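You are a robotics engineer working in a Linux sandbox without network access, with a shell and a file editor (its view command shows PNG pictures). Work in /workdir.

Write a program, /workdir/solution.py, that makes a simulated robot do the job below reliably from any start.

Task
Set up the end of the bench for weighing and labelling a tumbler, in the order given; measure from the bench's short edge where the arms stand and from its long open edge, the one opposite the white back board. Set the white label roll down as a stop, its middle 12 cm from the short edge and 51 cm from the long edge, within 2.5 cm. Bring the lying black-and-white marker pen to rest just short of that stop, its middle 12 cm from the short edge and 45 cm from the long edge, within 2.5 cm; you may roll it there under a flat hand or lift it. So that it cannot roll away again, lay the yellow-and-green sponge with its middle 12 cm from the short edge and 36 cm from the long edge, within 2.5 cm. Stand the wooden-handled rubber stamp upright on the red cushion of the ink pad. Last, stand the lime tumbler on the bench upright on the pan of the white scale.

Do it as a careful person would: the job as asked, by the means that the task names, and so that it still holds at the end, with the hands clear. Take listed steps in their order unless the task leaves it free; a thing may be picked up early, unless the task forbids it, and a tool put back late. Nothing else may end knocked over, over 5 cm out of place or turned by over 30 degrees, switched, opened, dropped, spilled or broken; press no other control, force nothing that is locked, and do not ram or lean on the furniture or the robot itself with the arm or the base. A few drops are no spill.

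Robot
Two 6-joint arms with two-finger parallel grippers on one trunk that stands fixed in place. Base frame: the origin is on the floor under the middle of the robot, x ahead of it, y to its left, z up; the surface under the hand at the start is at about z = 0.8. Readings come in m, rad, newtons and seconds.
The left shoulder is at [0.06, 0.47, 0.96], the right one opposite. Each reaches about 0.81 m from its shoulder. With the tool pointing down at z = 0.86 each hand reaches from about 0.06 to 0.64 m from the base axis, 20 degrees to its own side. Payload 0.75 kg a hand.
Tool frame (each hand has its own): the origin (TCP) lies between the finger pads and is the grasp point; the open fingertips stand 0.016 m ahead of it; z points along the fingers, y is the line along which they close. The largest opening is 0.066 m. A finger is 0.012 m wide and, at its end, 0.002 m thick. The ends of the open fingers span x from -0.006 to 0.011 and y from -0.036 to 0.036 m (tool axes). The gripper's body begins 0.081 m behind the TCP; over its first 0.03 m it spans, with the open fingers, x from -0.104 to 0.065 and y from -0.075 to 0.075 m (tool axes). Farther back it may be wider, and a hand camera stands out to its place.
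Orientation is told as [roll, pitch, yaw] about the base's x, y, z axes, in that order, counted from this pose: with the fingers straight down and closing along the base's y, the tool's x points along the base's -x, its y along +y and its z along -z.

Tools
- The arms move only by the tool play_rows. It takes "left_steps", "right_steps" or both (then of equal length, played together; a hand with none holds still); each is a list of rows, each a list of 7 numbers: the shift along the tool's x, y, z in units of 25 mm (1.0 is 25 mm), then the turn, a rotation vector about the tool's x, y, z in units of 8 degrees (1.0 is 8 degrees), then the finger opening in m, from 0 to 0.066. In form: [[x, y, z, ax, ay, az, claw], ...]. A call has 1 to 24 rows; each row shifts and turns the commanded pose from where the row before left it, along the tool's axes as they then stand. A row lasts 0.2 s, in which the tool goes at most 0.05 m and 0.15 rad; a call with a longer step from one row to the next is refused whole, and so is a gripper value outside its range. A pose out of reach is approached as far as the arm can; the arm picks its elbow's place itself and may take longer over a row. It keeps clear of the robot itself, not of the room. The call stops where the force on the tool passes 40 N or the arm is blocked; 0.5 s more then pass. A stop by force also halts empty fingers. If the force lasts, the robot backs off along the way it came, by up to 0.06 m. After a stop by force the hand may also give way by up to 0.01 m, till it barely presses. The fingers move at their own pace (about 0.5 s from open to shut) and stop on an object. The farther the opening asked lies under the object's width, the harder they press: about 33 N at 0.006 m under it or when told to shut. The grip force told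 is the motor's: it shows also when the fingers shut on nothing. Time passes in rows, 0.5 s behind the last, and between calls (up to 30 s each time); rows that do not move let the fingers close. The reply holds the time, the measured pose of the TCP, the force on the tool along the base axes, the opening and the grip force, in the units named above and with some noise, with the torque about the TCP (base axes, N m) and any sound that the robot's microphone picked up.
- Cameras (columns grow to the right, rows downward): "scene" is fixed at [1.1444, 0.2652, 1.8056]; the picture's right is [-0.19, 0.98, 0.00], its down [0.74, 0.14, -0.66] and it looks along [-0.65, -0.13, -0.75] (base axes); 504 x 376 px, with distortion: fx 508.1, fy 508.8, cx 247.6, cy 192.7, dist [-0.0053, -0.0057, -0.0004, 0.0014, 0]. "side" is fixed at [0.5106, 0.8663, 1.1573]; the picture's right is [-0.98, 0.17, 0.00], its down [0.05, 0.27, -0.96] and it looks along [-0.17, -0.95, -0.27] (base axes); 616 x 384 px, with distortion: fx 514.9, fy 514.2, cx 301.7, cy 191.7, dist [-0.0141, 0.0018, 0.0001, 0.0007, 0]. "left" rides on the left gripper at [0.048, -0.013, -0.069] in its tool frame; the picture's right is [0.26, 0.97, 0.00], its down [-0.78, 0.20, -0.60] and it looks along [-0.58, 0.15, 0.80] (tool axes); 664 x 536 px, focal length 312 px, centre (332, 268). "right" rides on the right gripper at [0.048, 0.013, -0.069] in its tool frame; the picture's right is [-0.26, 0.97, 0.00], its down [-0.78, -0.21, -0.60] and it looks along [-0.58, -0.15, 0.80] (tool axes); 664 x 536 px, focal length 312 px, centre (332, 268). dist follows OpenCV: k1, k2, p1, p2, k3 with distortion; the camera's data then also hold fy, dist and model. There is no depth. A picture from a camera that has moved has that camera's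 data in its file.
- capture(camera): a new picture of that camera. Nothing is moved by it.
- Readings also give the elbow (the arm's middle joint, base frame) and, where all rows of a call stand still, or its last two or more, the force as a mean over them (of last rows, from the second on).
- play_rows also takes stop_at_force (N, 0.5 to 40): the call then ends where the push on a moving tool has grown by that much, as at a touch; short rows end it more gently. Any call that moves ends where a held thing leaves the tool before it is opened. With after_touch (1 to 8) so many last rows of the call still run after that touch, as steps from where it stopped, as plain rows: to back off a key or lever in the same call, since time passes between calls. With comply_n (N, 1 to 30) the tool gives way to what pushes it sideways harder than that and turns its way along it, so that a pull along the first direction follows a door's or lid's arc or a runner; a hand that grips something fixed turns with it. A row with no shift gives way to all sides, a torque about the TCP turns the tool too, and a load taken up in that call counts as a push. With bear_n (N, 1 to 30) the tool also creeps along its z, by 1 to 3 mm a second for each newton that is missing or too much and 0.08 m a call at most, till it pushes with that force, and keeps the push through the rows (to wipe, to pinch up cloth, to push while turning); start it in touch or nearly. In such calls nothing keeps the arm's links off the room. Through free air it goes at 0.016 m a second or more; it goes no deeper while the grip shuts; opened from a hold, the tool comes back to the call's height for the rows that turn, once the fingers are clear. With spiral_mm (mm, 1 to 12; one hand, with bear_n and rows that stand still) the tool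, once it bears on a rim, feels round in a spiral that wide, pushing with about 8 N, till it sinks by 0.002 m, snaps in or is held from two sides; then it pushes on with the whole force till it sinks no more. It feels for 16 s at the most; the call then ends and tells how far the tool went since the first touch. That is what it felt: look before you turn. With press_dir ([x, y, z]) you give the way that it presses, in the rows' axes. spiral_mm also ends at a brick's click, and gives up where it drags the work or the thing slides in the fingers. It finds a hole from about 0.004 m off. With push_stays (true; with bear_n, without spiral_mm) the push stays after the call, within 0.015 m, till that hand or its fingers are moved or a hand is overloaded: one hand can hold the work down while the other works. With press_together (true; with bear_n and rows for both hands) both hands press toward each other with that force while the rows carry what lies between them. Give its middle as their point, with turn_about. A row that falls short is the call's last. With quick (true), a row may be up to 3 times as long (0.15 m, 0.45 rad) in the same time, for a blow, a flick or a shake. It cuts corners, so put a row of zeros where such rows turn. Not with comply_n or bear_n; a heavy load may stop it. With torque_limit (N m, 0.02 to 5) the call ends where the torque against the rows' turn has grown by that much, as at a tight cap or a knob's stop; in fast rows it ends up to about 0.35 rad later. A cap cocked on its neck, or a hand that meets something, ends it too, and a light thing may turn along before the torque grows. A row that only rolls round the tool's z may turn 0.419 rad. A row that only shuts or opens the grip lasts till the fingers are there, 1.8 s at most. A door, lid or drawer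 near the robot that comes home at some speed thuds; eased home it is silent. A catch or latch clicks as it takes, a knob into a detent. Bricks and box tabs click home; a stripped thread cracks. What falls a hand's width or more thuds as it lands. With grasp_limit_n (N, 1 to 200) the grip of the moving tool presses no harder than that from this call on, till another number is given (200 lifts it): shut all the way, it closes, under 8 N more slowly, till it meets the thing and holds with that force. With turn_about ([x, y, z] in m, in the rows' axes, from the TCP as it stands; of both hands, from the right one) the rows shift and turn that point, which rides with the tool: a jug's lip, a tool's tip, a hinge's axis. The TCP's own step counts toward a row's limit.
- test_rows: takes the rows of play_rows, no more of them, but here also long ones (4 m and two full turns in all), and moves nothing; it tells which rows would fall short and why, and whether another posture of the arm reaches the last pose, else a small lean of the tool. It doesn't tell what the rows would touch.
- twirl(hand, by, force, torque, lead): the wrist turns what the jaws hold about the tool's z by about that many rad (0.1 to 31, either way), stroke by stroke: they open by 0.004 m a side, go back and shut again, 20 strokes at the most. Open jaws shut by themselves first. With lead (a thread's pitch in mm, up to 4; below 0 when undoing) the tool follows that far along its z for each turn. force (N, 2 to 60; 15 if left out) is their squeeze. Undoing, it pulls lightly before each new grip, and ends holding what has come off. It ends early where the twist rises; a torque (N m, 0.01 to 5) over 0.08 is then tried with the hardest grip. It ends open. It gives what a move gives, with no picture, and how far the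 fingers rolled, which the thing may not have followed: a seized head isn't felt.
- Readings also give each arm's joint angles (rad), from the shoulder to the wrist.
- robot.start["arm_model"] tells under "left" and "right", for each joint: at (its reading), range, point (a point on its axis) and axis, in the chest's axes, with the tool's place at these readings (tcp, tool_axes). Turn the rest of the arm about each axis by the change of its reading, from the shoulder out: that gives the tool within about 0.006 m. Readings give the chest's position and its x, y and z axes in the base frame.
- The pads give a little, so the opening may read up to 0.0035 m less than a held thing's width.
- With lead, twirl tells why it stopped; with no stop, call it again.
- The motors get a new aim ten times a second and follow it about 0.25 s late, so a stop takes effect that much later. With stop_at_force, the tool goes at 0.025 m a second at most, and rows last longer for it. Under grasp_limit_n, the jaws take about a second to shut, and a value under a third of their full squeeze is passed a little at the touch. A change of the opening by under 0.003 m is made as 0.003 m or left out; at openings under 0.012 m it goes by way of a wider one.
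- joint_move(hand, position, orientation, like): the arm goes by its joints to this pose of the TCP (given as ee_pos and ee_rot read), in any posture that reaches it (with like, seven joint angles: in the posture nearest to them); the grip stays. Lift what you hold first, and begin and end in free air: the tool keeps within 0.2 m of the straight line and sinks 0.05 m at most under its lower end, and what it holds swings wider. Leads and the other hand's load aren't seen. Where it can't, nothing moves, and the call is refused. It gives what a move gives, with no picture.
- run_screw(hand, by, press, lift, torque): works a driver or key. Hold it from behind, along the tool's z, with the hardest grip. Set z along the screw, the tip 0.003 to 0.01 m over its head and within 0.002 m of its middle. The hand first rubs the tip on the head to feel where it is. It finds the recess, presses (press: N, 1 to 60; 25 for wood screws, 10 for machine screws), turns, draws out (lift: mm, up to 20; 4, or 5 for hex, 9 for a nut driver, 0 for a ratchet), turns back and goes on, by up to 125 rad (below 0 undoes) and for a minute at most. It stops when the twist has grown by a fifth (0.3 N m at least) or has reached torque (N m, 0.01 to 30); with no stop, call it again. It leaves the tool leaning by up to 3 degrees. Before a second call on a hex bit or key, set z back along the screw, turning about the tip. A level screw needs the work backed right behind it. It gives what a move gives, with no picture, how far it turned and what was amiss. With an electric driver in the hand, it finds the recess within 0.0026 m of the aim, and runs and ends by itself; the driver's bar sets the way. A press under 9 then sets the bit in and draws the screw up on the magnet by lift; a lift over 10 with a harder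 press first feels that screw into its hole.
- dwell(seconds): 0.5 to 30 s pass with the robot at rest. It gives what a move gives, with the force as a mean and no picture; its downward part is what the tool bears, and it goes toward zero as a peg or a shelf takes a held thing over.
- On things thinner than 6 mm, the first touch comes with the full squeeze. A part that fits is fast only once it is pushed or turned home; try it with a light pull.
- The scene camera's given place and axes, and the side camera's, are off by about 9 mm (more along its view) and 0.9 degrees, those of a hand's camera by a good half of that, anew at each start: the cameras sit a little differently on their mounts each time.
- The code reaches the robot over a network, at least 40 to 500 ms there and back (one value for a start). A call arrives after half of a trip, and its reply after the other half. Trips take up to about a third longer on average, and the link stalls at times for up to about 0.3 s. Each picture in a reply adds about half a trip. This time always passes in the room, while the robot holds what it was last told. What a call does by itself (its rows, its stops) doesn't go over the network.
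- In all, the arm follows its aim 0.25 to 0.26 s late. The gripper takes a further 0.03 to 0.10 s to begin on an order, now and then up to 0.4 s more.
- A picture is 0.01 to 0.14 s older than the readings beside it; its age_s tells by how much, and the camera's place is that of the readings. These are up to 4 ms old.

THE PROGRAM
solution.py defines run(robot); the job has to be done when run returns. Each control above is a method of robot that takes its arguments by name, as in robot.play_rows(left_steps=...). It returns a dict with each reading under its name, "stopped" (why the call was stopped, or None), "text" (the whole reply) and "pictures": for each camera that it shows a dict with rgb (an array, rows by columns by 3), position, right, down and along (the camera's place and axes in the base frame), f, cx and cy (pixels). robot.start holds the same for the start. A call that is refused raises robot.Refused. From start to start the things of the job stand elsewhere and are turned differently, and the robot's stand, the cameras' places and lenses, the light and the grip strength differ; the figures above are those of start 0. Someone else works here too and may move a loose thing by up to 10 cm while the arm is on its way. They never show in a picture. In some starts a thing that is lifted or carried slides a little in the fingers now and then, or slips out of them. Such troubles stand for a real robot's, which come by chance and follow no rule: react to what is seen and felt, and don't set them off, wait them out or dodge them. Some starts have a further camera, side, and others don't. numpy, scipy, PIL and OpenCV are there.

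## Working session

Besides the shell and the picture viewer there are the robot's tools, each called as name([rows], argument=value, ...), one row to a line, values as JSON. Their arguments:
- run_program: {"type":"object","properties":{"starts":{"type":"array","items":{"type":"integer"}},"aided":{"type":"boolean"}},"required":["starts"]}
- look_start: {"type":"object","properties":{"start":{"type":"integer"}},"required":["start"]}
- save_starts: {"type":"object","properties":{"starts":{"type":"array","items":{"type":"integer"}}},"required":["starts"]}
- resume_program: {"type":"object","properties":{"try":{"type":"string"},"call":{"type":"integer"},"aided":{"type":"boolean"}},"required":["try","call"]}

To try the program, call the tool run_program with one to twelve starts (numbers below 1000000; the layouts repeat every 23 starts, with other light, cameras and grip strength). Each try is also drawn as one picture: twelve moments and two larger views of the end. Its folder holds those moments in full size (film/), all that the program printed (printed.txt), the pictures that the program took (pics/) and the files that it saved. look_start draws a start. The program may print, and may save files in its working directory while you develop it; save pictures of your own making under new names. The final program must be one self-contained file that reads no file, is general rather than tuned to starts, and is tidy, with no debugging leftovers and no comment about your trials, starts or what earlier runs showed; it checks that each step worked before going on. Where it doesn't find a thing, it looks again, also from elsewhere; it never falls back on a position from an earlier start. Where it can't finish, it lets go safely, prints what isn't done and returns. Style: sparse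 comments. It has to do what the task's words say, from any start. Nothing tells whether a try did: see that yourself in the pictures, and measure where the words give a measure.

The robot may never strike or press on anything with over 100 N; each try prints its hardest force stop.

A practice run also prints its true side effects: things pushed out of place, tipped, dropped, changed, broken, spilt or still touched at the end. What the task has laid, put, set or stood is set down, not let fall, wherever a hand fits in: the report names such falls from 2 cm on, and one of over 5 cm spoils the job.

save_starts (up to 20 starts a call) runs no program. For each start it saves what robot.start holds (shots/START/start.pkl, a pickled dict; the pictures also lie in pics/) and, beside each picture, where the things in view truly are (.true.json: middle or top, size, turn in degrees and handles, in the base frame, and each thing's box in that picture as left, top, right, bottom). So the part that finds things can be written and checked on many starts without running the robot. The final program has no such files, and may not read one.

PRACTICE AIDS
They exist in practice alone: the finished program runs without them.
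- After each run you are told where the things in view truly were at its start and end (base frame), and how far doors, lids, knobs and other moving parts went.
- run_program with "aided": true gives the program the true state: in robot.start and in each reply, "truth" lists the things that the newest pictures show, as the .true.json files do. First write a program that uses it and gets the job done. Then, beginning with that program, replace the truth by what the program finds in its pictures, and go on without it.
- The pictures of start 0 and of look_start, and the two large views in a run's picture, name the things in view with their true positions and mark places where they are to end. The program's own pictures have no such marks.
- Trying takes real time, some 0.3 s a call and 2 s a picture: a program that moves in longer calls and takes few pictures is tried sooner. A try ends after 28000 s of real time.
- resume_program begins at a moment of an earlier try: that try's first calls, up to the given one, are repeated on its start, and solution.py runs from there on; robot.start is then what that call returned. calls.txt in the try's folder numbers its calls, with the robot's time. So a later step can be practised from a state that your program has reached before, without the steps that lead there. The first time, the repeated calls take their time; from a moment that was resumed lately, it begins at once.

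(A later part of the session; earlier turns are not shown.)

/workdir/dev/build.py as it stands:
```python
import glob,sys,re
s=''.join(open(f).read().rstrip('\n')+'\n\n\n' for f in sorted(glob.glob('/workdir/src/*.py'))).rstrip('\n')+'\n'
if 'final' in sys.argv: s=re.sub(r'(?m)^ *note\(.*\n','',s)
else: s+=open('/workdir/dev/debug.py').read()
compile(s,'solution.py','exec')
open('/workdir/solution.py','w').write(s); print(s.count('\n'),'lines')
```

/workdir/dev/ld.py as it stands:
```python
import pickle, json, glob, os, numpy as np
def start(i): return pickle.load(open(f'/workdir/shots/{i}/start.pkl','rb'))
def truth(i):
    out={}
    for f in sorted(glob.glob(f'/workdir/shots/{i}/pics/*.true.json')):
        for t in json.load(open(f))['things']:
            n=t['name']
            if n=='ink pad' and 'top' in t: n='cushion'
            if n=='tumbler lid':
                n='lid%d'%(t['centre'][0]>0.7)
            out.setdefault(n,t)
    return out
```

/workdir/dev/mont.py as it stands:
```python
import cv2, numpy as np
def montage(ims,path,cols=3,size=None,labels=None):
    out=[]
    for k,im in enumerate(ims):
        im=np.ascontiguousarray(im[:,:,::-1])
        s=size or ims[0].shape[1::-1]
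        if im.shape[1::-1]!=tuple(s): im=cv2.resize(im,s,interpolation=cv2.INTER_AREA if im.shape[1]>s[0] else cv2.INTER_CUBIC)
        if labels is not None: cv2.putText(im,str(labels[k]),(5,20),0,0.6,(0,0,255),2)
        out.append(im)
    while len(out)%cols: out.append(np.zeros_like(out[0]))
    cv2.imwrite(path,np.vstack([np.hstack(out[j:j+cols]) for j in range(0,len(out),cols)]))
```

run_program(starts=[100,101,102,103,104,105,106,107,108,109,110,111], aided=false)

```text
start 100: the program ran to its end; ended at 327 s after 173 calls; force stops 0; side effects: none; picture: runs/029_start100/film.png
truly, at the start (base frame, m): label roll middle [0.336, -0.253, 0.822], turned 108.0 degrees; marker pen middle [0.459, 0.025, 0.809], turned 0.0 degrees; sponge middle [0.456, 0.177, 0.816]; rubber stamp middle [0.476, -0.262, 0.839], turned 0.0 degrees; ink pad top [0.563, -0.31, 0.814], turned -88.0 degrees; lime travel tumbler middle [0.468, -0.08, 0.897], turned 26.0 degrees; kitchen scale pan top [0.63, -0.048, 0.818], turned 180.0 degrees; tumbler lid middle [0.468, -0.08, 0.985], turned 26.0 degrees; kitchen scale tare button middle [0.575, 0.056, 0.819], slid to -0.0 (shut 0.0, open 0.002); ink pad middle [0.599, -0.308, 0.808], turned -88.0 degrees
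truly, at the end (base frame, m): label roll middle [0.35, -0.155, 0.822], turned 107.0 degrees; bench top top [0.95, -0.14, 0.8], turned -90.0 degrees; marker pen middle [0.352, -0.099, 0.809], turned -14.0 degrees; sponge middle [0.351, -0.006, 0.816]; rubber stamp middle [0.566, -0.307, 0.853], turned -87.0 degrees; ink pad top [0.563, -0.31, 0.814], turned -88.0 degrees; lime travel tumbler middle [0.63, -0.048, 0.915], turned 42.0 degrees; kitchen scale pan top [0.63, -0.048, 0.818], turned 180.0 degrees
truly, parts that move: kitchen scale tare button slides from 0 (shut) to 2 (open) mm: -0 at the start, -0 to -0 on the way, -0 at the end; top drawer unit drawer slides from 0 (shut) to 455 (open) mm: 0 at the start, 0 to 0 on the way, 0 at the end; right counter flask box lid turns from 0 (shut) to 170 (open) degrees: -0 at the start, -0 to -0 on the way, -0 at the end
All five things are in place.

start 101: the program ran to its end; ended at 330 s after 154 calls; force stops 0; side effects: none; picture: runs/029_start101/film.png
truly, at the start (base frame, m): label roll middle [0.352, -0.347, 0.822], turned 118.0 degrees; marker pen middle [0.32, -0.026, 0.809], turned 0.0 degrees; sponge middle [0.352, 0.114, 0.816]; rubber stamp middle [0.38, -0.238, 0.839], turned -171.0 degrees; ink pad top [0.597, -0.298, 0.814], turned -46.0 degrees; lime travel tumbler middle [0.492, -0.043, 0.897], turned 81.0 degrees; kitchen scale pan top [0.633, -0.048, 0.818], turned 180.0 degrees; tumbler lid middle [0.492, -0.043, 0.985], turned 81.0 degrees; kitchen scale tare button middle [0.578, 0.056, 0.819], slid to -0.0 (shut 0.0, open 0.002); kitchen scale middle [0.633, -0.03, 0.809], turned 180.0 degrees; ink pad middle [0.623, -0.273, 0.808], turned -46.0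 degrees
truly, at the end (base frame, m): label roll middle [0.356, -0.162, 0.822], turned 156.0 degrees; bench top top [0.95, -0.14, 0.8], turned -90.0 degrees; marker pen middle [0.351, -0.099, 0.809], turned 7.0 degrees; sponge middle [0.353, -0.009, 0.816]; rubber stamp middle [0.603, -0.3, 0.853], turned 134.0 degrees; ink pad top [0.597, -0.298, 0.814], turned -46.0 degrees; lime travel tumbler middle [0.635, -0.05, 0.915], turned 102.0 degrees; kitchen scale pan top [0.633, -0.048, 0.818], turned 180.0 degrees
truly, parts that move: kitchen scale tare button slides from 0 (shut) to 2 (open) mm: -0 at the start, -0 to -0 on the way, -0 at the end; top drawer unit drawer slides from 0 (shut) to 455 (open) mm: 0 at the start, 0 to 0 on the way, 0 at the end; right counter flask box lid turns from 0 (shut) to 170 (open) degrees: -0 at the start, -0 to -0 on the way, -0 at the end
All five things are in place.

start 102: the program ran to its end; ended at 271 s after 148 calls; force stops 0; side effects: none; picture: runs/029_start102/film.png
truly, at the start (base frame, m): label roll middle [0.376, -0.411, 0.822], turned -46.0 degrees; marker pen middle [0.412, -0.061, 0.809], turned 0.0 degrees; sponge middle [0.574, 0.062, 0.816]; rubber stamp middle [0.462, -0.336, 0.839], turned 75.0 degrees; ink pad top [0.606, -0.327, 0.814], turned -151.0 degrees; lime travel tumbler middle [0.507, -0.173, 0.897], turned -92.0 degrees; kitchen scale pan top [0.652, -0.148, 0.818], turned -180.0 degrees; tumbler lid middle [0.507, -0.173, 0.985], turned -92.0 degrees; kitchen scale tare button middle [0.597, -0.044, 0.819], slid to -0.0 (shut 0.0, open 0.002); ink pad middle [0.624, -0.359, 0.808], turned -151.0 degrees; kitchen scale middle [0.652, -0.13, 0.809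], turned -180.0 degrees
truly, at the end (base frame, m): label roll middle [0.35, -0.255, 0.822], turned -45.0 degrees; marker pen middle [0.351, -0.189, 0.809], turned 1.0 degrees; sponge middle [0.353, -0.107, 0.816]; rubber stamp middle [0.608, -0.326, 0.853], turned 31.0 degrees; ink pad top [0.606, -0.327, 0.814], turned -151.0 degrees; lime travel tumbler middle [0.652, -0.147, 0.915], turned -112.0 degrees; kitchen scale pan top [0.652, -0.148, 0.818], turned -180.0 degrees
truly, parts that move: kitchen scale tare button slides from 0 (shut) to 2 (open) mm: -0 at the start, -0 to -0 on the way, -0 at the end; top drawer unit drawer slides from 0 (shut) to 455 (open) mm: 0 at the start, 0 to 0 on the way, 0 at the end; right counter flask box lid turns from 0 (shut) to 170 (open) degrees: -0 at the start, -0 to -0 on the way, -0 at the end
All five things are in place.

start 103: the program ran to its end; ended at 329 s after 143 calls; force stops 0; side effects: none; picture: runs/029_start103/film.png
truly, at the start (base frame, m): label roll middle [0.409, -0.224, 0.822], turned 80.0 degrees; bench top top [0.95, -0.14, 0.8], turned -90.0 degrees; marker pen middle [0.428, 0.021, 0.809], turned 0.0 degrees; sponge middle [0.531, 0.263, 0.816]; rubber stamp middle [0.474, -0.129, 0.839], turned 83.0 degrees; ink pad top [0.681, -0.268, 0.814], turned 99.0 degrees; lime travel tumbler middle [0.492, -0.042, 0.897], turned -38.0 degrees; kitchen scale pan top [0.647, -0.048, 0.818], turned 180.0 degrees; tumbler lid middle [0.492, -0.042, 0.985], turned -38.0 degrees; kitchen scale tare button middle [0.592, 0.056, 0.819], slid to -0.0 (shut 0.0, open 0.002); ink pad middle [0.645, -0.274, 0.808], turned 99.0 degrees
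truly, at the end (base frame, m): label roll middle [0.351, -0.152, 0.822], turned 79.0 degrees; bench top top [0.95, -0.14, 0.8], turned -90.0 degrees; marker pen middle [0.35, -0.099, 0.809], turned -13.0 degrees; sponge middle [0.351, -0.01, 0.816]; rubber stamp middle [0.679, -0.267, 0.853], turned 89.0 degrees; ink pad top [0.681, -0.268, 0.814], turned 99.0 degrees; lime travel tumbler middle [0.633, -0.064, 0.915], turned -18.0 degrees; kitchen scale pan top [0.647, -0.048, 0.818], turned 180.0 degrees
truly, parts that move: kitchen scale tare button slides from 0 (shut) to 2 (open) mm: -0 at the start, -0 to -0 on the way, -0 at the end; top drawer unit drawer slides from 0 (shut) to 455 (open) mm: 0 at the start, 0 to 0 on the way, 0 at the end; right counter flask box lid turns from 0 (shut) to 170 (open) degrees: -0 at the start, -0 to -0 on the way, -0 at the end
All five things are in place.

start 104: the program ran to its end; ended at 367 s after 199 calls; force stops 0; side effects: none; picture: runs/029_start104/film.png
truly, at the start (base frame, m): label roll middle [0.452, -0.3, 0.822], turned -169.0 degrees; bench top top [0.95, -0.14, 0.8], turned -90.0 degrees; marker pen middle [0.413, 0.084, 0.809], turned 0.0 degrees; sponge middle [0.5, 0.274, 0.816]; rubber stamp middle [0.525, -0.101, 0.839], turned 176.0 degrees; ink pad top [0.564, -0.307, 0.814], turned -63.0 degrees; lime travel tumbler middle [0.517, 0.025, 0.897], turned 5.0 degrees; kitchen scale pan top [0.659, -0.048, 0.818], turned -180.0 degrees; tumbler lid middle [0.517, 0.025, 0.985], turned 5.0 degrees; ink pad middle [0.596, -0.291, 0.808], turned -63.0 degrees; kitchen scale tare button middle [0.604, 0.056, 0.819], slid to -0.0 (shut 0.0, open 0.002); kitchen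 scale middle [0.659, -0.03, 0.809], turned -180.0 degrees
truly, at the end (base frame, m): label roll middle [0.35, -0.156, 0.822], turned 172.0 degrees; bench top top [0.95, -0.14, 0.8], turned -90.0 degrees; marker pen middle [0.353, -0.099, 0.809], turned -13.0 degrees; sponge middle [0.352, -0.015, 0.816]; rubber stamp middle [0.567, -0.31, 0.853], turned 115.0 degrees; ink pad top [0.564, -0.307, 0.814], turned -63.0 degrees; lime travel tumbler middle [0.644, -0.063, 0.915], turned 2.0 degrees; kitchen scale pan top [0.659, -0.048, 0.818], turned -180.0 degrees
truly, parts that move: kitchen scale tare button slides from 0 (shut) to 2 (open) mm: -0 at the start, -0 to -0 on the way, -0 at the end; top drawer unit drawer slides from 0 (shut) to 455 (open) mm: 0 at the start, 0 to 0 on the way, 0 at the end; right counter flask box lid turns from 0 (shut) to 170 (open) degrees: -0 at the start, -0 to -0 on the way, -0 at the end
All five things are in place.

start 105: the program ran to its end; ended at 360 s after 174 calls; force stops 0; side effects: none; picture: runs/029_start105/film.png
truly, at the start (base frame, m): label roll middle [0.424, -0.326, 0.822], turned 44.0 degrees; bench top top [0.95, -0.14, 0.8], turned -90.0 degrees; marker pen middle [0.308, 0.0, 0.809], turned 0.0 degrees; sponge middle [0.572, 0.212, 0.816]; rubber stamp middle [0.481, -0.228, 0.839], turned -99.0 degrees; ink pad top [0.669, -0.302, 0.814], turned -22.0 degrees; lime travel tumbler middle [0.476, -0.115, 0.897], turned 154.0 degrees; kitchen scale pan top [0.661, -0.048, 0.818], turned -180.0 degrees; tumbler lid middle [0.476, -0.115, 0.985], turned 154.0 degrees; ink pad middle [0.683, -0.268, 0.808], turned -22.0 degrees; kitchen scale tare button middle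 [0.606, 0.056, 0.819], slid to -0.0 (shut 0.0, open 0.002); tumbler lid middle [0.836, -0.3, 0.985], turned 180.0 degrees; kitchen scale middle [0.661, -0.03, 0.809], turned -180.0 degrees
truly, at the end (base frame, m): label roll middle [0.349, -0.157, 0.822], turned 46.0 degrees; bench top top [0.95, -0.14, 0.8], turned -90.0 degrees; marker pen middle [0.354, -0.093, 0.809], turned 0.0 degrees; sponge middle [0.346, -0.008, 0.816]; rubber stamp middle [0.675, -0.305, 0.853], turned 167.0 degrees; ink pad top [0.669, -0.302, 0.814], turned -22.0 degrees; lime travel tumbler middle [0.646, -0.063, 0.915], turned 175.0 degrees; kitchen scale pan top [0.661, -0.048, 0.818], turned -180.0 degrees
truly, parts that move: kitchen scale tare button slides from 0 (shut) to 2 (open) mm: -0 at the start, -0 to -0 on the way, -0 at the end; top drawer unit drawer slides from 0 (shut) to 455 (open) mm: 0 at the start, 0 to 0 on the way, 0 at the end; right counter flask box lid turns from 0 (shut) to 170 (open) degrees: -0 at the start, -0 to -0 on the way, -0 at the end
All five things are in place.

start 106: the program ran to its end; ended at 266 s after 148 calls; force stops 0; side effects: none; picture: runs/029_start106/film.png
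truly, at the start (base frame, m): label roll middle [0.396, -0.11, 0.822], turned 42.0 degrees; bench top top [0.95, -0.14, 0.8], turned -90.0 degrees; marker pen middle [0.411, -0.037, 0.809], turned 0.0 degrees; sponge middle [0.445, 0.208, 0.816]; rubber stamp middle [0.448, -0.256, 0.839], turned 82.0 degrees; ink pad top [0.622, -0.213, 0.814], turned -162.0 degrees; lime travel tumbler middle [0.498, -0.096, 0.897], turned 167.0 degrees; kitchen scale pan top [0.646, -0.048, 0.818], turned -180.0 degrees; tumbler lid middle [0.498, -0.096, 0.985], turned 167.0 degrees; kitchen scale tare button middle [0.591, 0.056, 0.819], slid to -0.0 (shut 0.0, open 0.002); ink pad middle [0.634, -0.247, 0.808], turned -162.0 degrees; kitchen scale middle [0.646, -0.03, 0.809], turned -180.0 degrees
truly, at the end (base frame, m): label roll middle [0.353, -0.154, 0.822], turned 41.0 degrees; bench top top [0.95, -0.14, 0.8], turned -90.0 degrees; marker pen middle [0.355, -0.09, 0.809], turned 0.0 degrees; sponge middle [0.35, -0.009, 0.816]; rubber stamp middle [0.625, -0.211, 0.853], turned 28.0 degrees; ink pad top [0.623, -0.213, 0.814], turned -161.0 degrees; lime travel tumbler middle [0.625, -0.047, 0.915], turned -175.0 degrees; kitchen scale pan top [0.646, -0.048, 0.818], turned 180.0 degrees
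truly, parts that move: kitchen scale tare button slides from 0 (shut) to 2 (open) mm: -0 at the start, -0 to -0 on the way, -0 at the end; top drawer unit drawer slides from 0 (shut) to 455 (open) mm: 0 at the start, 0 to 0 on the way, 0 at the end; right counter flask box lid turns from 0 (shut) to 170 (open) degrees: -0 at the start, -0 to -0 on the way, -0 at the end
All five things are in place.

start 107: the program ran to its end; ended at 348 s after 180 calls; force stops 0; side effects: none; picture: runs/029_start107/film.png
truly, at the start (base frame, m): label roll middle [0.297, -0.159, 0.822], turned -171.0 degrees; marker pen middle [0.35, 0.241, 0.809], turned 0.0 degrees; sponge middle [0.361, 0.344, 0.816]; rubber stamp middle [0.44, 0.049, 0.839], turned -4.0 degrees; ink pad top [0.633, -0.063, 0.814], turned -21.0 degrees; lime travel tumbler middle [0.348, 0.151, 0.897], turned -122.0 degrees; kitchen scale pan top [0.605, 0.163, 0.818], turned 180.0 degrees; tumbler lid middle [0.348, 0.151, 0.985], turned -122.0 degrees; kitchen scale tare button middle [0.55, 0.267, 0.819], slid to -0.0 (shut 0.0, open 0.002); ink pad middle [0.646, -0.029, 0.808], turned -21.0 degrees; kitchen scale middle [0.605, 0.181, 0.809], turned 180.0 degrees; tumbler lid middle [0.78, -0.089, 0.985], turned 180.0 degrees
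truly, at the end (base frame, m): label roll middle [0.352, -0.107, 0.822], turned -171.0 degrees; marker pen middle [0.354, -0.049, 0.809], turned 0.0 degrees; sponge middle [0.343, 0.037, 0.816]; rubber stamp middle [0.639, -0.066, 0.853], turned -11.0 degrees; ink pad top [0.633, -0.063, 0.814], turned -21.0 degrees; lime travel tumbler middle [0.607, 0.164, 0.915], turned -123.0 degrees; kitchen scale pan top [0.605, 0.163, 0.818], turned 180.0 degrees; tumbler lid middle [0.607, 0.164, 1.003], turned -123.0 degrees; kitchen scale tare button middle [0.55, 0.267, 0.819], slid to -0.0 (shut 0.0, open 0.002)
truly, parts that move: kitchen scale tare button slides from 0 (shut) to 2 (open) mm: -0 at the start, -0 to -0 on the way, -0 at the end; right counter flask box lid turns from 0 (shut) to 170 (open) degrees: -0 at the start, -0 to -0 on the way, -0 at the end; middle counter flask box lid turns from 0 (shut) to 170 (open) degrees: -0 at the start, -0 to -0 on the way, -0 at the end
All five things are in place.

start 108: the program ran to its end; ended at 292 s after 147 calls; force stops 0; side effects: none; picture: runs/029_start108/film.png
truly, at the start (base frame, m): label roll middle [0.418, -0.2, 0.822], turned -135.0 degrees; marker pen middle [0.365, 0.101, 0.809], turned 0.0 degrees; sponge middle [0.434, 0.207, 0.816]; rubber stamp middle [0.441, -0.284, 0.839], turned -174.0 degrees; ink pad top [0.605, -0.26, 0.814], turned -173.0 degrees; lime travel tumbler middle [0.493, -0.058, 0.897], turned -79.0 degrees; kitchen scale pan top [0.628, -0.048, 0.818], turned 180.0 degrees; tumbler lid middle [0.493, -0.058, 0.985], turned -79.0 degrees; kitchen scale tare button middle [0.573, 0.056, 0.819], slid to -0.0 (shut 0.0, open 0.002);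 kitchen scale middle [0.628, -0.03, 0.809], turned 180.0 degrees; ink pad middle [0.609, -0.296, 0.808], turned -173.0 degrees
truly, at the end (base frame, m): label roll middle [0.351, -0.155, 0.822], turned -134.0 degrees; bench top top [0.95, -0.14, 0.8], turned -90.0 degrees; marker pen middle [0.352, -0.101, 0.809], turned -14.0 degrees; sponge middle [0.35, -0.008, 0.816]; rubber stamp middle [0.607, -0.256, 0.853], turned -172.0 degrees; ink pad top [0.605, -0.26, 0.814], turned -173.0 degrees; lime travel tumbler middle [0.63, -0.048, 0.915], turned -59.0 degrees; kitchen scale pan top [0.628, -0.048, 0.818], turned 180.0 degrees
truly, parts that move: kitchen scale tare button slides from 0 (shut) to 2 (open) mm: -0 at the start, -0 to -0 on the way, -0 at the end; top drawer unit drawer slides from 0 (shut) to 455 (open) mm: 0 at the start, 0 to 0 on the way, 0 at the end; right counter flask box lid turns from 0 (shut) to 170 (open) degrees: -0 at the start, -0 to -0 on the way, -0 at the end
All five things are in place.

start 109: the program ran to its end; ended at 297 s after 157 calls; force stops 0; side effects: none; picture: runs/029_start109/film.png
truly, at the start (base frame, m): label roll middle [0.386, -0.399, 0.822], turned -23.0 degrees; bench top top [0.95, -0.24, 0.8], turned -90.0 degrees; marker pen middle [0.391, -0.11, 0.809], turned 0.0 degrees; sponge middle [0.509, 0.079, 0.816]; rubber stamp middle [0.482, -0.326, 0.839], turned -1.0 degrees; ink pad top [0.744, -0.402, 0.814], turned 24.0 degrees; lime travel tumbler middle [0.549, -0.177, 0.897], turned -69.0 degrees; kitchen scale pan top [0.686, -0.148, 0.818], turned -180.0 degrees; tumbler lid middle [0.549, -0.177, 0.985], turned -69.0 degrees; kitchen scale tare button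 middle [0.631, -0.044, 0.819], slid to -0.0 (shut 0.0, open 0.002)
truly, at the end (base frame, m): label roll middle [0.352, -0.269, 0.822], turned -23.0 degrees; bench top top [0.95, -0.24, 0.8], turned -90.0 degrees; marker pen middle [0.35, -0.204, 0.809], turned 0.0 degrees; sponge middle [0.353, -0.105, 0.816]; rubber stamp middle [0.747, -0.404, 0.853], turned 25.0 degrees; ink pad top [0.744, -0.402, 0.814], turned 24.0 degrees; lime travel tumbler middle [0.688, -0.15, 0.915], turned -49.0 degrees; kitchen scale pan top [0.686, -0.148, 0.818], turned -180.0 degrees
truly, parts that move: kitchen scale tare button slides from 0 (shut) to 2 (open) mm: -0 at the start, -0 to -0 on the way, -0 at the end; top drawer unit drawer slides from 0 (shut) to 455 (open) mm: 0 at the start, 0 to 0 on the way, 0 at the end; right counter flask box lid turns from 0 (shut) to 170 (open) degrees: -0 at the start, -0 to -0 on the way, -0 at the end
All five things are in place.

start 110: the program ran to its end; ended at 381 s after 183 calls; force stops 0; side effects: none; picture: runs/029_start110/film.png
truly, at the start (base frame, m): label roll middle [0.466, -0.399, 0.822], turned 115.0 degrees; marker pen middle [0.497, 0.021, 0.809], turned 0.0 degrees; sponge middle [0.497, 0.153, 0.816]; rubber stamp middle [0.488, -0.298, 0.839], turned -179.0 degrees; ink pad top [0.651, -0.287, 0.814], turned -78.0 degrees; lime travel tumbler middle [0.513, -0.126, 0.897], turned -147.0 degrees; kitchen scale pan top [0.676, -0.098, 0.818], turned 180.0 degrees; tumbler lid middle [0.513, -0.126, 0.985], turned -147.0 degrees; kitchen scale tare button middle [0.621, 0.006, 0.819], slid to -0.0 (shut 0.0, open 0.002); ink pad middle [0.686, -0.28, 0.808], turned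 -78.0 degrees
truly, at the end (base frame, m): label roll middle [0.348, -0.204, 0.822], turned 116.0 degrees; marker pen middle [0.346, -0.144, 0.809], turned -7.0 degrees; sponge middle [0.348, -0.055, 0.816]; rubber stamp middle [0.654, -0.29, 0.853], turned 101.0 degrees; ink pad top [0.651, -0.287, 0.814], turned -78.0 degrees; lime travel tumbler middle [0.662, -0.112, 0.915], turned -127.0 degrees; kitchen scale pan top [0.676, -0.098, 0.818], turned -180.0 degrees
truly, parts that move: kitchen scale tare button slides from 0 (shut) to 2 (open) mm: -0 at the start, -0 to -0 on the way, -0 at the end; top drawer unit drawer slides from 0 (shut) to 455 (open) mm: 0 at the start, 0 to 0 on the way, 0 at the end; right counter flask box lid turns from 0 (shut) to 170 (open) degrees: -0 at the start, -0 to -0 on the way, -0 at the end
All five things are in place.

start 111: the program ran to its end; ended at 513 s after 280 calls; force stops 0; side effects: none; picture: runs/029_start111/film.png
truly, at the start (base frame, m): label roll middle [0.347, -0.288, 0.822], turned -71.0 degrees; bench top top [0.95, -0.19, 0.8], turned -90.0 degrees; marker pen middle [0.488, 0.051, 0.809], turned 0.0 degrees; sponge middle [0.488, 0.179, 0.816]; rubber stamp middle [0.516, -0.211, 0.839], turned -89.0 degrees; ink pad top [0.631, -0.332, 0.814], turned 106.0 degrees; lime travel tumbler middle [0.523, -0.087, 0.897], turned 0.0 degrees; kitchen scale pan top [0.655, -0.098, 0.818], turned 180.0 degrees; tumbler lid middle [0.523, -0.087, 0.985], turned 0.0 degrees; kitchen scale tare button middle [0.6, 0.006, 0.819], slid to -0.0 (shut 0.0, open 0.002); ink pad middle [0.596, -0.342, 0.808], turned 106.0 degrees; kitchen scale middle [0.655, -0.08, 0.809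], turned 180.0 degrees
truly, at the end (base frame, m): label roll middle [0.353, -0.207, 0.822], turned -69.0 degrees; bench top top [0.95, -0.19, 0.8], turned -90.0 degrees; marker pen middle [0.351, -0.149, 0.809], turned -12.0 degrees; sponge middle [0.351, -0.057, 0.816]; rubber stamp middle [0.635, -0.331, 0.853], turned -84.0 degrees; ink pad top [0.631, -0.332, 0.814], turned 106.0 degrees; lime travel tumbler middle [0.656, -0.098, 0.915], turned 22.0 degrees; kitchen scale pan top [0.655, -0.098, 0.818], turned 180.0 degrees
truly, parts that move: kitchen scale tare button slides from 0 (shut) to 2 (open) mm: -0 at the start, -0 to -0 on the way, -0 at the end; top drawer unit drawer slides from 0 (shut) to 455 (open) mm: 0 at the start, 0 to 0 on the way, 0 at the end; right counter flask box lid turns from 0 (shut) to 170 (open) degrees: -0 at the start, -0 to -0 on the way, -0 at the end
All five things are in place.
```

View /workdir/runs/029_start111/film.png

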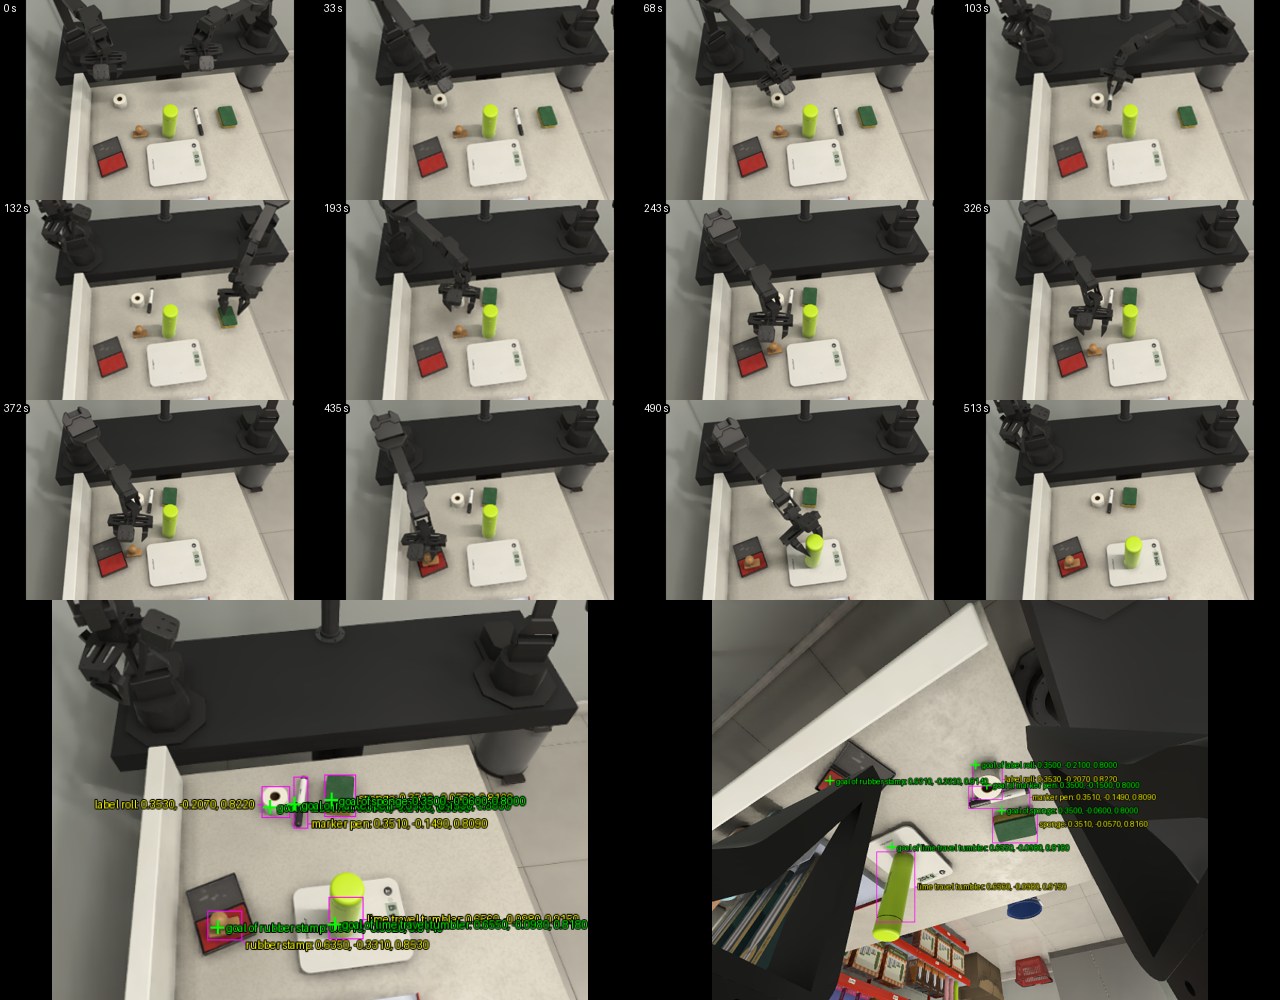

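```bash
cd /workdir && ls runs/029_start111 && head -c 1500 runs/029_start111/calls.txt && ls runs/029_start111/pics | wc -l && for s in 100 101 102 103 104 105 106 107 108 109 110 111; do echo $s $(grep -c . runs/029_start$s/calls.txt) $(grep -c dwell runs/029_start$s/calls.txt) $(ls runs/029_start$s/pics | grep -c side); done
```

```text
calls.txt
film
film.png
pics
printed.txt
solution.py
1 5.0 s play_rows
2 5.2 s capture
3 10.3 s play_rows
4 10.6 s capture
5 15.4 s play_rows
6 15.6 s capture
7 20.2 s play_rows
8 20.4 s capture
9 25.2 s play_rows
10 25.4 s capture
11 26.0 s capture
12 26.5 s capture
13 32.9 s play_rows
14 33.1 s capture
15 36.5 s play_rows
16 38.0 s play_rows
17 38.2 s capture
18 42.1 s play_rows
19 43.6 s play_rows
20 46.1 s play_rows
21 46.4 s capture
22 50.9 s play_rows
23 51.1 s capture
24 51.6 s capture
25 54.9 s play_rows
26 56.6 s play_rows
27 59.3 s play_rows
28 60.4 s play_rows
29 62.0 s play_rows
30 64.3 s play_rows
31 66.8 s play_rows
32 67.0 s capture
33 67.8 s capture
34 68.3 s capture
35 74.1 s play_rows
36 80.3 s play_rows
37 80.5 s capture
38 83.8 s play_rows
39 85.3 s play_rows
40 85.6 s capture
41 87.5 s play_rows
42 89.0 s play_rows
43 90.5 s play_rows
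44 93.3 s play_rows
45 94.8 s play_rows
46 97.3 s play_rows
47 97.6 s capture
48 103.1 s play_rows
49 103.3 s capture
50 103.8 s capture
51 106.6 s play_rows
52 108.2 s play_rows
53 111.1 s play_rows
54 112.2 s play_rows
55 113.7 s play_rows
56 115.7 s play_rows
57 118.2 s play_rows
58 118.4 s capture
59 119.0 s capture
60 119.5 s capture
61 125.2 s play_rows
62 125.4 s capture
63 128.7 s play_rows
64 130.3 s play_rows
65 131.8 s play_rows
66 132.0 s capture
67 133.8 s play_rows
68 135.3 s play_rows
69 136.8 s play_rows
70 139.6 s play_rows
71 142.1 s play_rows
72 146.0 s play_rows
73 147.9 s play_rows
74 149.7 s play_rows
75 151.0 s dwell
76 152.4 s play_rows
77 154.9 s play_194
100 173 1 18
101 154 1 16
102 148 1 16
103 143 0 16
104 199 0 20
105 174 0 18
106 148 0 16
107 180 0 20
108 147 1 16
109 157 1 16
110 183 1 18
111 280 1 26
```

```bash
cd /workdir && python dev/build.py && cat dev/lib.py dev/tr.py dev/sh.py
```

```text
1781 lines
import glob
for _f in sorted(glob.glob('/workdir/src/*.py')): exec(compile(open(_f).read(),_f,'exec'))
import sys; sys.path.insert(0,'/workdir/dev')
from ld import *
from mont import montage
TN={'roll':'label roll','pen':'marker pen','sponge':'sponge','stamp':'rubber stamp','pad':'cushion','tumbler':'lime travel tumbler','scale':'kitchen scale pan'}
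def tpose(T):
    out={}
    for n,k in TN.items():
        if k not in T: continue
        t=T[k]; c=np.array(t.get('centre',t.get('top')),float)
        y=t.get('yaw')
        if y is None:
            q=np.array(t['corners']); d=q[0]-q[3]; y=np.degrees(np.arctan2(d[1],d[0]))
        y=np.radians(y)
        if n=='scale': y+=np.pi; c=c+rot_z(y)@[0,0.018,0]
        out[n]=Pose([c[0],c[1],TOP],rot_z(y))
    return out
def tdict(lst):
    out={}
    for t in lst:
        n=t['name']
        if n=='ink pad' and 'top' in t: n='cushion'
        out.setdefault(n,t)
    return out
def overlay(v,W,zoom=1):
    im=np.uint8(np.clip(v.im*150,0,255)); im=cv2.resize(im,None,fx=zoom,fy=zoom,interpolation=cv2.INTER_CUBIC)
    for n,pose in W.known().items():
        for part in PARTS[n]:
            p,_=v.outline(pose(part.points),step=3,most=200)
            if len(p):
                for u in v.project(p)[0]:
                    x,y=np.int32(np.rint((u+0.5)*zoom-0.5))
                    if 0<=x<im.shape[1] and 0<=y<im.shape[0]: im[y,x]=(255,0,255)
    if 'bench' in W.pose:
        a=np.arange(0,0.75,0.005)
        for l in (np.c_[0*a,-a,0*a],np.c_[a,0*a,0*a],np.c_[a,0*a-BOARD_FROM_EDGE,0*a]):
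            for u in v.project(W.pose['bench'](l))[0]:
                x,y=np.int32(np.rint((u+0.5)*zoom-0.5))
                if 0<=x<im.shape[1] and 0<=y<im.shape[0]: im[y,x]=(0,0,255)
    return im
def bench_true(i):
    l=i%23
    y0=0.40 if l in(0,15) else 0.25 if l in(1,2,4,5,7,10,17,20) else 0.30 if l in(18,19,21) else 0.35
    return np.array([0.28 if l==22 else 0.23,y0,TOP])
def note(*a): print(*[np.round(x,4).tolist() if isinstance(x,(np.ndarray,float,np.floating)) else x for x in a])
def load(run):
    d=glob.glob(f'/workdir/runs/{int(run):03d}_*')[0]; L=pickle.load(open(d+'/log.pkl','rb'))
    for k,a,r in L:
        for p in r['pictures'].values(): p['rgb']=cv2.imdecode(p['rgb'],1)
    return L,int(re.search(r'start(\d+)',d).group(1))
import re
def load(run,start=None):
    d=glob.glob(f'/workdir/runs/{int(run):03d}_start{"*" if start is None else start}')[0]; L=pickle.load(open(d+'/log.pkl','rb'))
    for k,a,r in L:
        for p in r['pictures'].values(): p['rgb']=cv2.imdecode(p['rgb'],1)
    return L,int(re.search(r'start(\d+)',d).group(1))
def views_of(L):
    last=None
    for n,(k,a,r) in enumerate(L):
        if k!='capture': last=r
        for c in ['scene','side','left','right']:
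            if c in r['pictures']:
                v=View(c,r['pictures'][c],last); v.n=n; v.est=r.get('est',{}).get(c); v.truth=r.get('truth'); yield v
def restore(v):
    W=World(); P,cam,held,lost=v.est; W.pose={n:Pose(*x) for n,x in P.items()}; W.lost=lost; v.cam=Pose(*cam); return W
# truth changes over a run + estimate errors
exec(open('/workdir/dev/lib.py').read())
L,i=load(sys.argv[1],sys.argv[2]); last={}
for n,(k,a,r) in enumerate(L):
    for name,t in tdict(r.get('truth') or []).items():
        if name not in TN.values(): continue
        c=np.array(t.get('centre',t.get('top')))
        if name in last and (norm(c-last[name][0])>0.0025 or abs((t.get('tilt') or 0)-(last[name][2] or 0))>2): print(last[name][1],'->',n,name,(1000*(c-last[name][0])).round(),'z',c[2],'tilt',t.get('tilt'),'yaw',t.get('yaw'))
        last[name]=(c,n,t.get('tilt'))
# show pictures of a run with the estimate: sh.py run start n n n
exec(open('/workdir/dev/lib.py').read())
L,i=load(sys.argv[1],sys.argv[2]); want=[int(x) for x in sys.argv[3:]]; ims=[]
for v in views_of(L):
    if v.n in want:
        im=overlay(v,restore(v)) if v.est else np.uint8(np.clip(v.im*150,0,255))
        im=cv2.resize(im,(620,500)); cv2.putText(im,f'{v.n} {v.name}',(5,20),0,0.7,(255,255,0),2); ims.append(im)
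c=2 if len(ims) in (2,4) else 3
while len(ims)%c: ims.append(0*ims[0])
cv2.imwrite('/workdir/dev/a.png',np.vstack([np.hstack(ims[k:k+c]) for k in range(0,len(ims),c)])[:,:,::-1])
```

run_program(starts=[111,104], aided=true)

```text
start 111: the program ran to its end; ended at 654 s after 360 calls; force stops 0; side effects: none; picture: runs/030_start111/film.png
truly, at the start (base frame, m): label roll middle [0.347, -0.288, 0.822], turned -71.0 degrees; bench top top [0.95, -0.19, 0.8], turned -90.0 degrees; marker pen middle [0.488, 0.051, 0.809], turned 0.0 degrees; sponge middle [0.488, 0.179, 0.816]; rubber stamp middle [0.516, -0.211, 0.839], turned -89.0 degrees; ink pad top [0.631, -0.332, 0.814], turned 106.0 degrees; lime travel tumbler middle [0.523, -0.087, 0.897], turned 0.0 degrees; kitchen scale pan top [0.655, -0.098, 0.818], turned 180.0 degrees; tumbler lid middle [0.523, -0.087, 0.985], turned 0.0 degrees; kitchen scale tare button middle [0.6, 0.006, 0.819], slid to -0.0 (shut 0.0, open 0.002); ink pad middle [0.596, -0.342, 0.808], turned 106.0 degrees; kitchen scale middle [0.655, -0.08, 0.809], turned 180.0 degrees
truly, at the end (base frame, m): label roll middle [0.352, -0.208, 0.822], turned -69.0 degrees; bench top top [0.95, -0.19, 0.8], turned -90.0 degrees; marker pen middle [0.35, -0.149, 0.809], turned -13.0 degrees; sponge middle [0.35, -0.056, 0.816]; rubber stamp middle [0.631, -0.331, 0.853], turned -77.0 degrees; ink pad top [0.631, -0.332, 0.814], turned 106.0 degrees; lime travel tumbler middle [0.656, -0.094, 0.915], turned 21.0 degrees; kitchen scale pan top [0.655, -0.098, 0.818], turned 180.0 degrees
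truly, parts that move: kitchen scale tare button slides from 0 (shut) to 2 (open) mm: -0 at the start, -0 to -0 on the way, -0 at the end; top drawer unit drawer slides from 0 (shut) to 455 (open) mm: 0 at the start, 0 to 0 on the way, 0 at the end; right counter flask box lid turns from 0 (shut) to 170 (open) degrees: -0 at the start, -0 to -0 on the way, -0 at the end
 78   REFUGE True [-0.0, 0.0, -23.9, 0.0, 0.1, -0.0]
142   REFUGE True [-50.0, 86.6, -34.7, -0.4, 8.3, 0.0]
170   REFUGE True [0.0, 0.0, -31.6, -0.1, 6.7, 0.0]
196   REFUGE True [-0.0, 0.0, -31.9, 0.4, 2.5, 0.0]
218   REFUGE True [0.0, -0.0, -32.1, -0.8, 6.1, -0.0]
242   REFUGE True [0.0, -0.0, -30.9, 0.0, 2.0, 0.0]
264   REFUGE True [-0.0, 0.0, -29.6, 1.3, 4.1, 0.0]
289   REFUGE True [0.0, 0.0, -29.4, 0.3, -0.2, 0.0]
All five things are in place.
calls 360 pictures 112 cpu 67

start 104: the program ran to its end; ended at 288 s after 149 calls; force stops 0; side effects: none; picture: runs/030_start104/film.png
truly, at the start (base frame, m): label roll middle [0.452, -0.3, 0.822], turned -169.0 degrees; bench top top [0.95, -0.14, 0.8], turned -90.0 degrees; marker pen middle [0.413, 0.084, 0.809], turned 0.0 degrees; sponge middle [0.5, 0.274, 0.816]; rubber stamp middle [0.525, -0.101, 0.839], turned 176.0 degrees; ink pad top [0.564, -0.307, 0.814], turned -63.0 degrees; lime travel tumbler middle [0.517, 0.025, 0.897], turned 5.0 degrees; kitchen scale pan top [0.659, -0.048, 0.818], turned -180.0 degrees; tumbler lid middle [0.517, 0.025, 0.985], turned 5.0 degrees; ink pad middle [0.596, -0.291, 0.808], turned -63.0 degrees; kitchen scale tare button middle [0.604, 0.056, 0.819], slid to -0.0 (shut 0.0, open 0.002); kitchen scale middle [0.659, -0.03, 0.809], turned -180.0 degrees
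truly, at the end (base frame, m): label roll middle [0.349, -0.157, 0.822], turned 172.0 degrees; bench top top [0.95, -0.14, 0.8], turned -90.0 degrees; marker pen middle [0.352, -0.1, 0.809], turned -14.0 degrees; sponge middle [0.354, -0.009, 0.816]; rubber stamp middle [0.567, -0.31, 0.853], turned 116.0 degrees; ink pad top [0.564, -0.307, 0.814], turned -63.0 degrees; lime travel tumbler middle [0.644, -0.061, 0.915], turned 5.0 degrees; kitchen scale pan top [0.659, -0.048, 0.818], turned 180.0 degrees
truly, parts that move: kitchen scale tare button slides from 0 (shut) to 2 (open) mm: -0 at the start, -0 to -0 on the way, -0 at the end; top drawer unit drawer slides from 0 (shut) to 455 (open) mm: 0 at the start, 0 to 0 on the way, 0 at the end; right counter flask box lid turns from 0 (shut) to 170 (open) degrees: -0 at the start, -0 to -0 on the way, -0 at the end
All five things are in place.
calls 149 pictures 56 cpu 35
```

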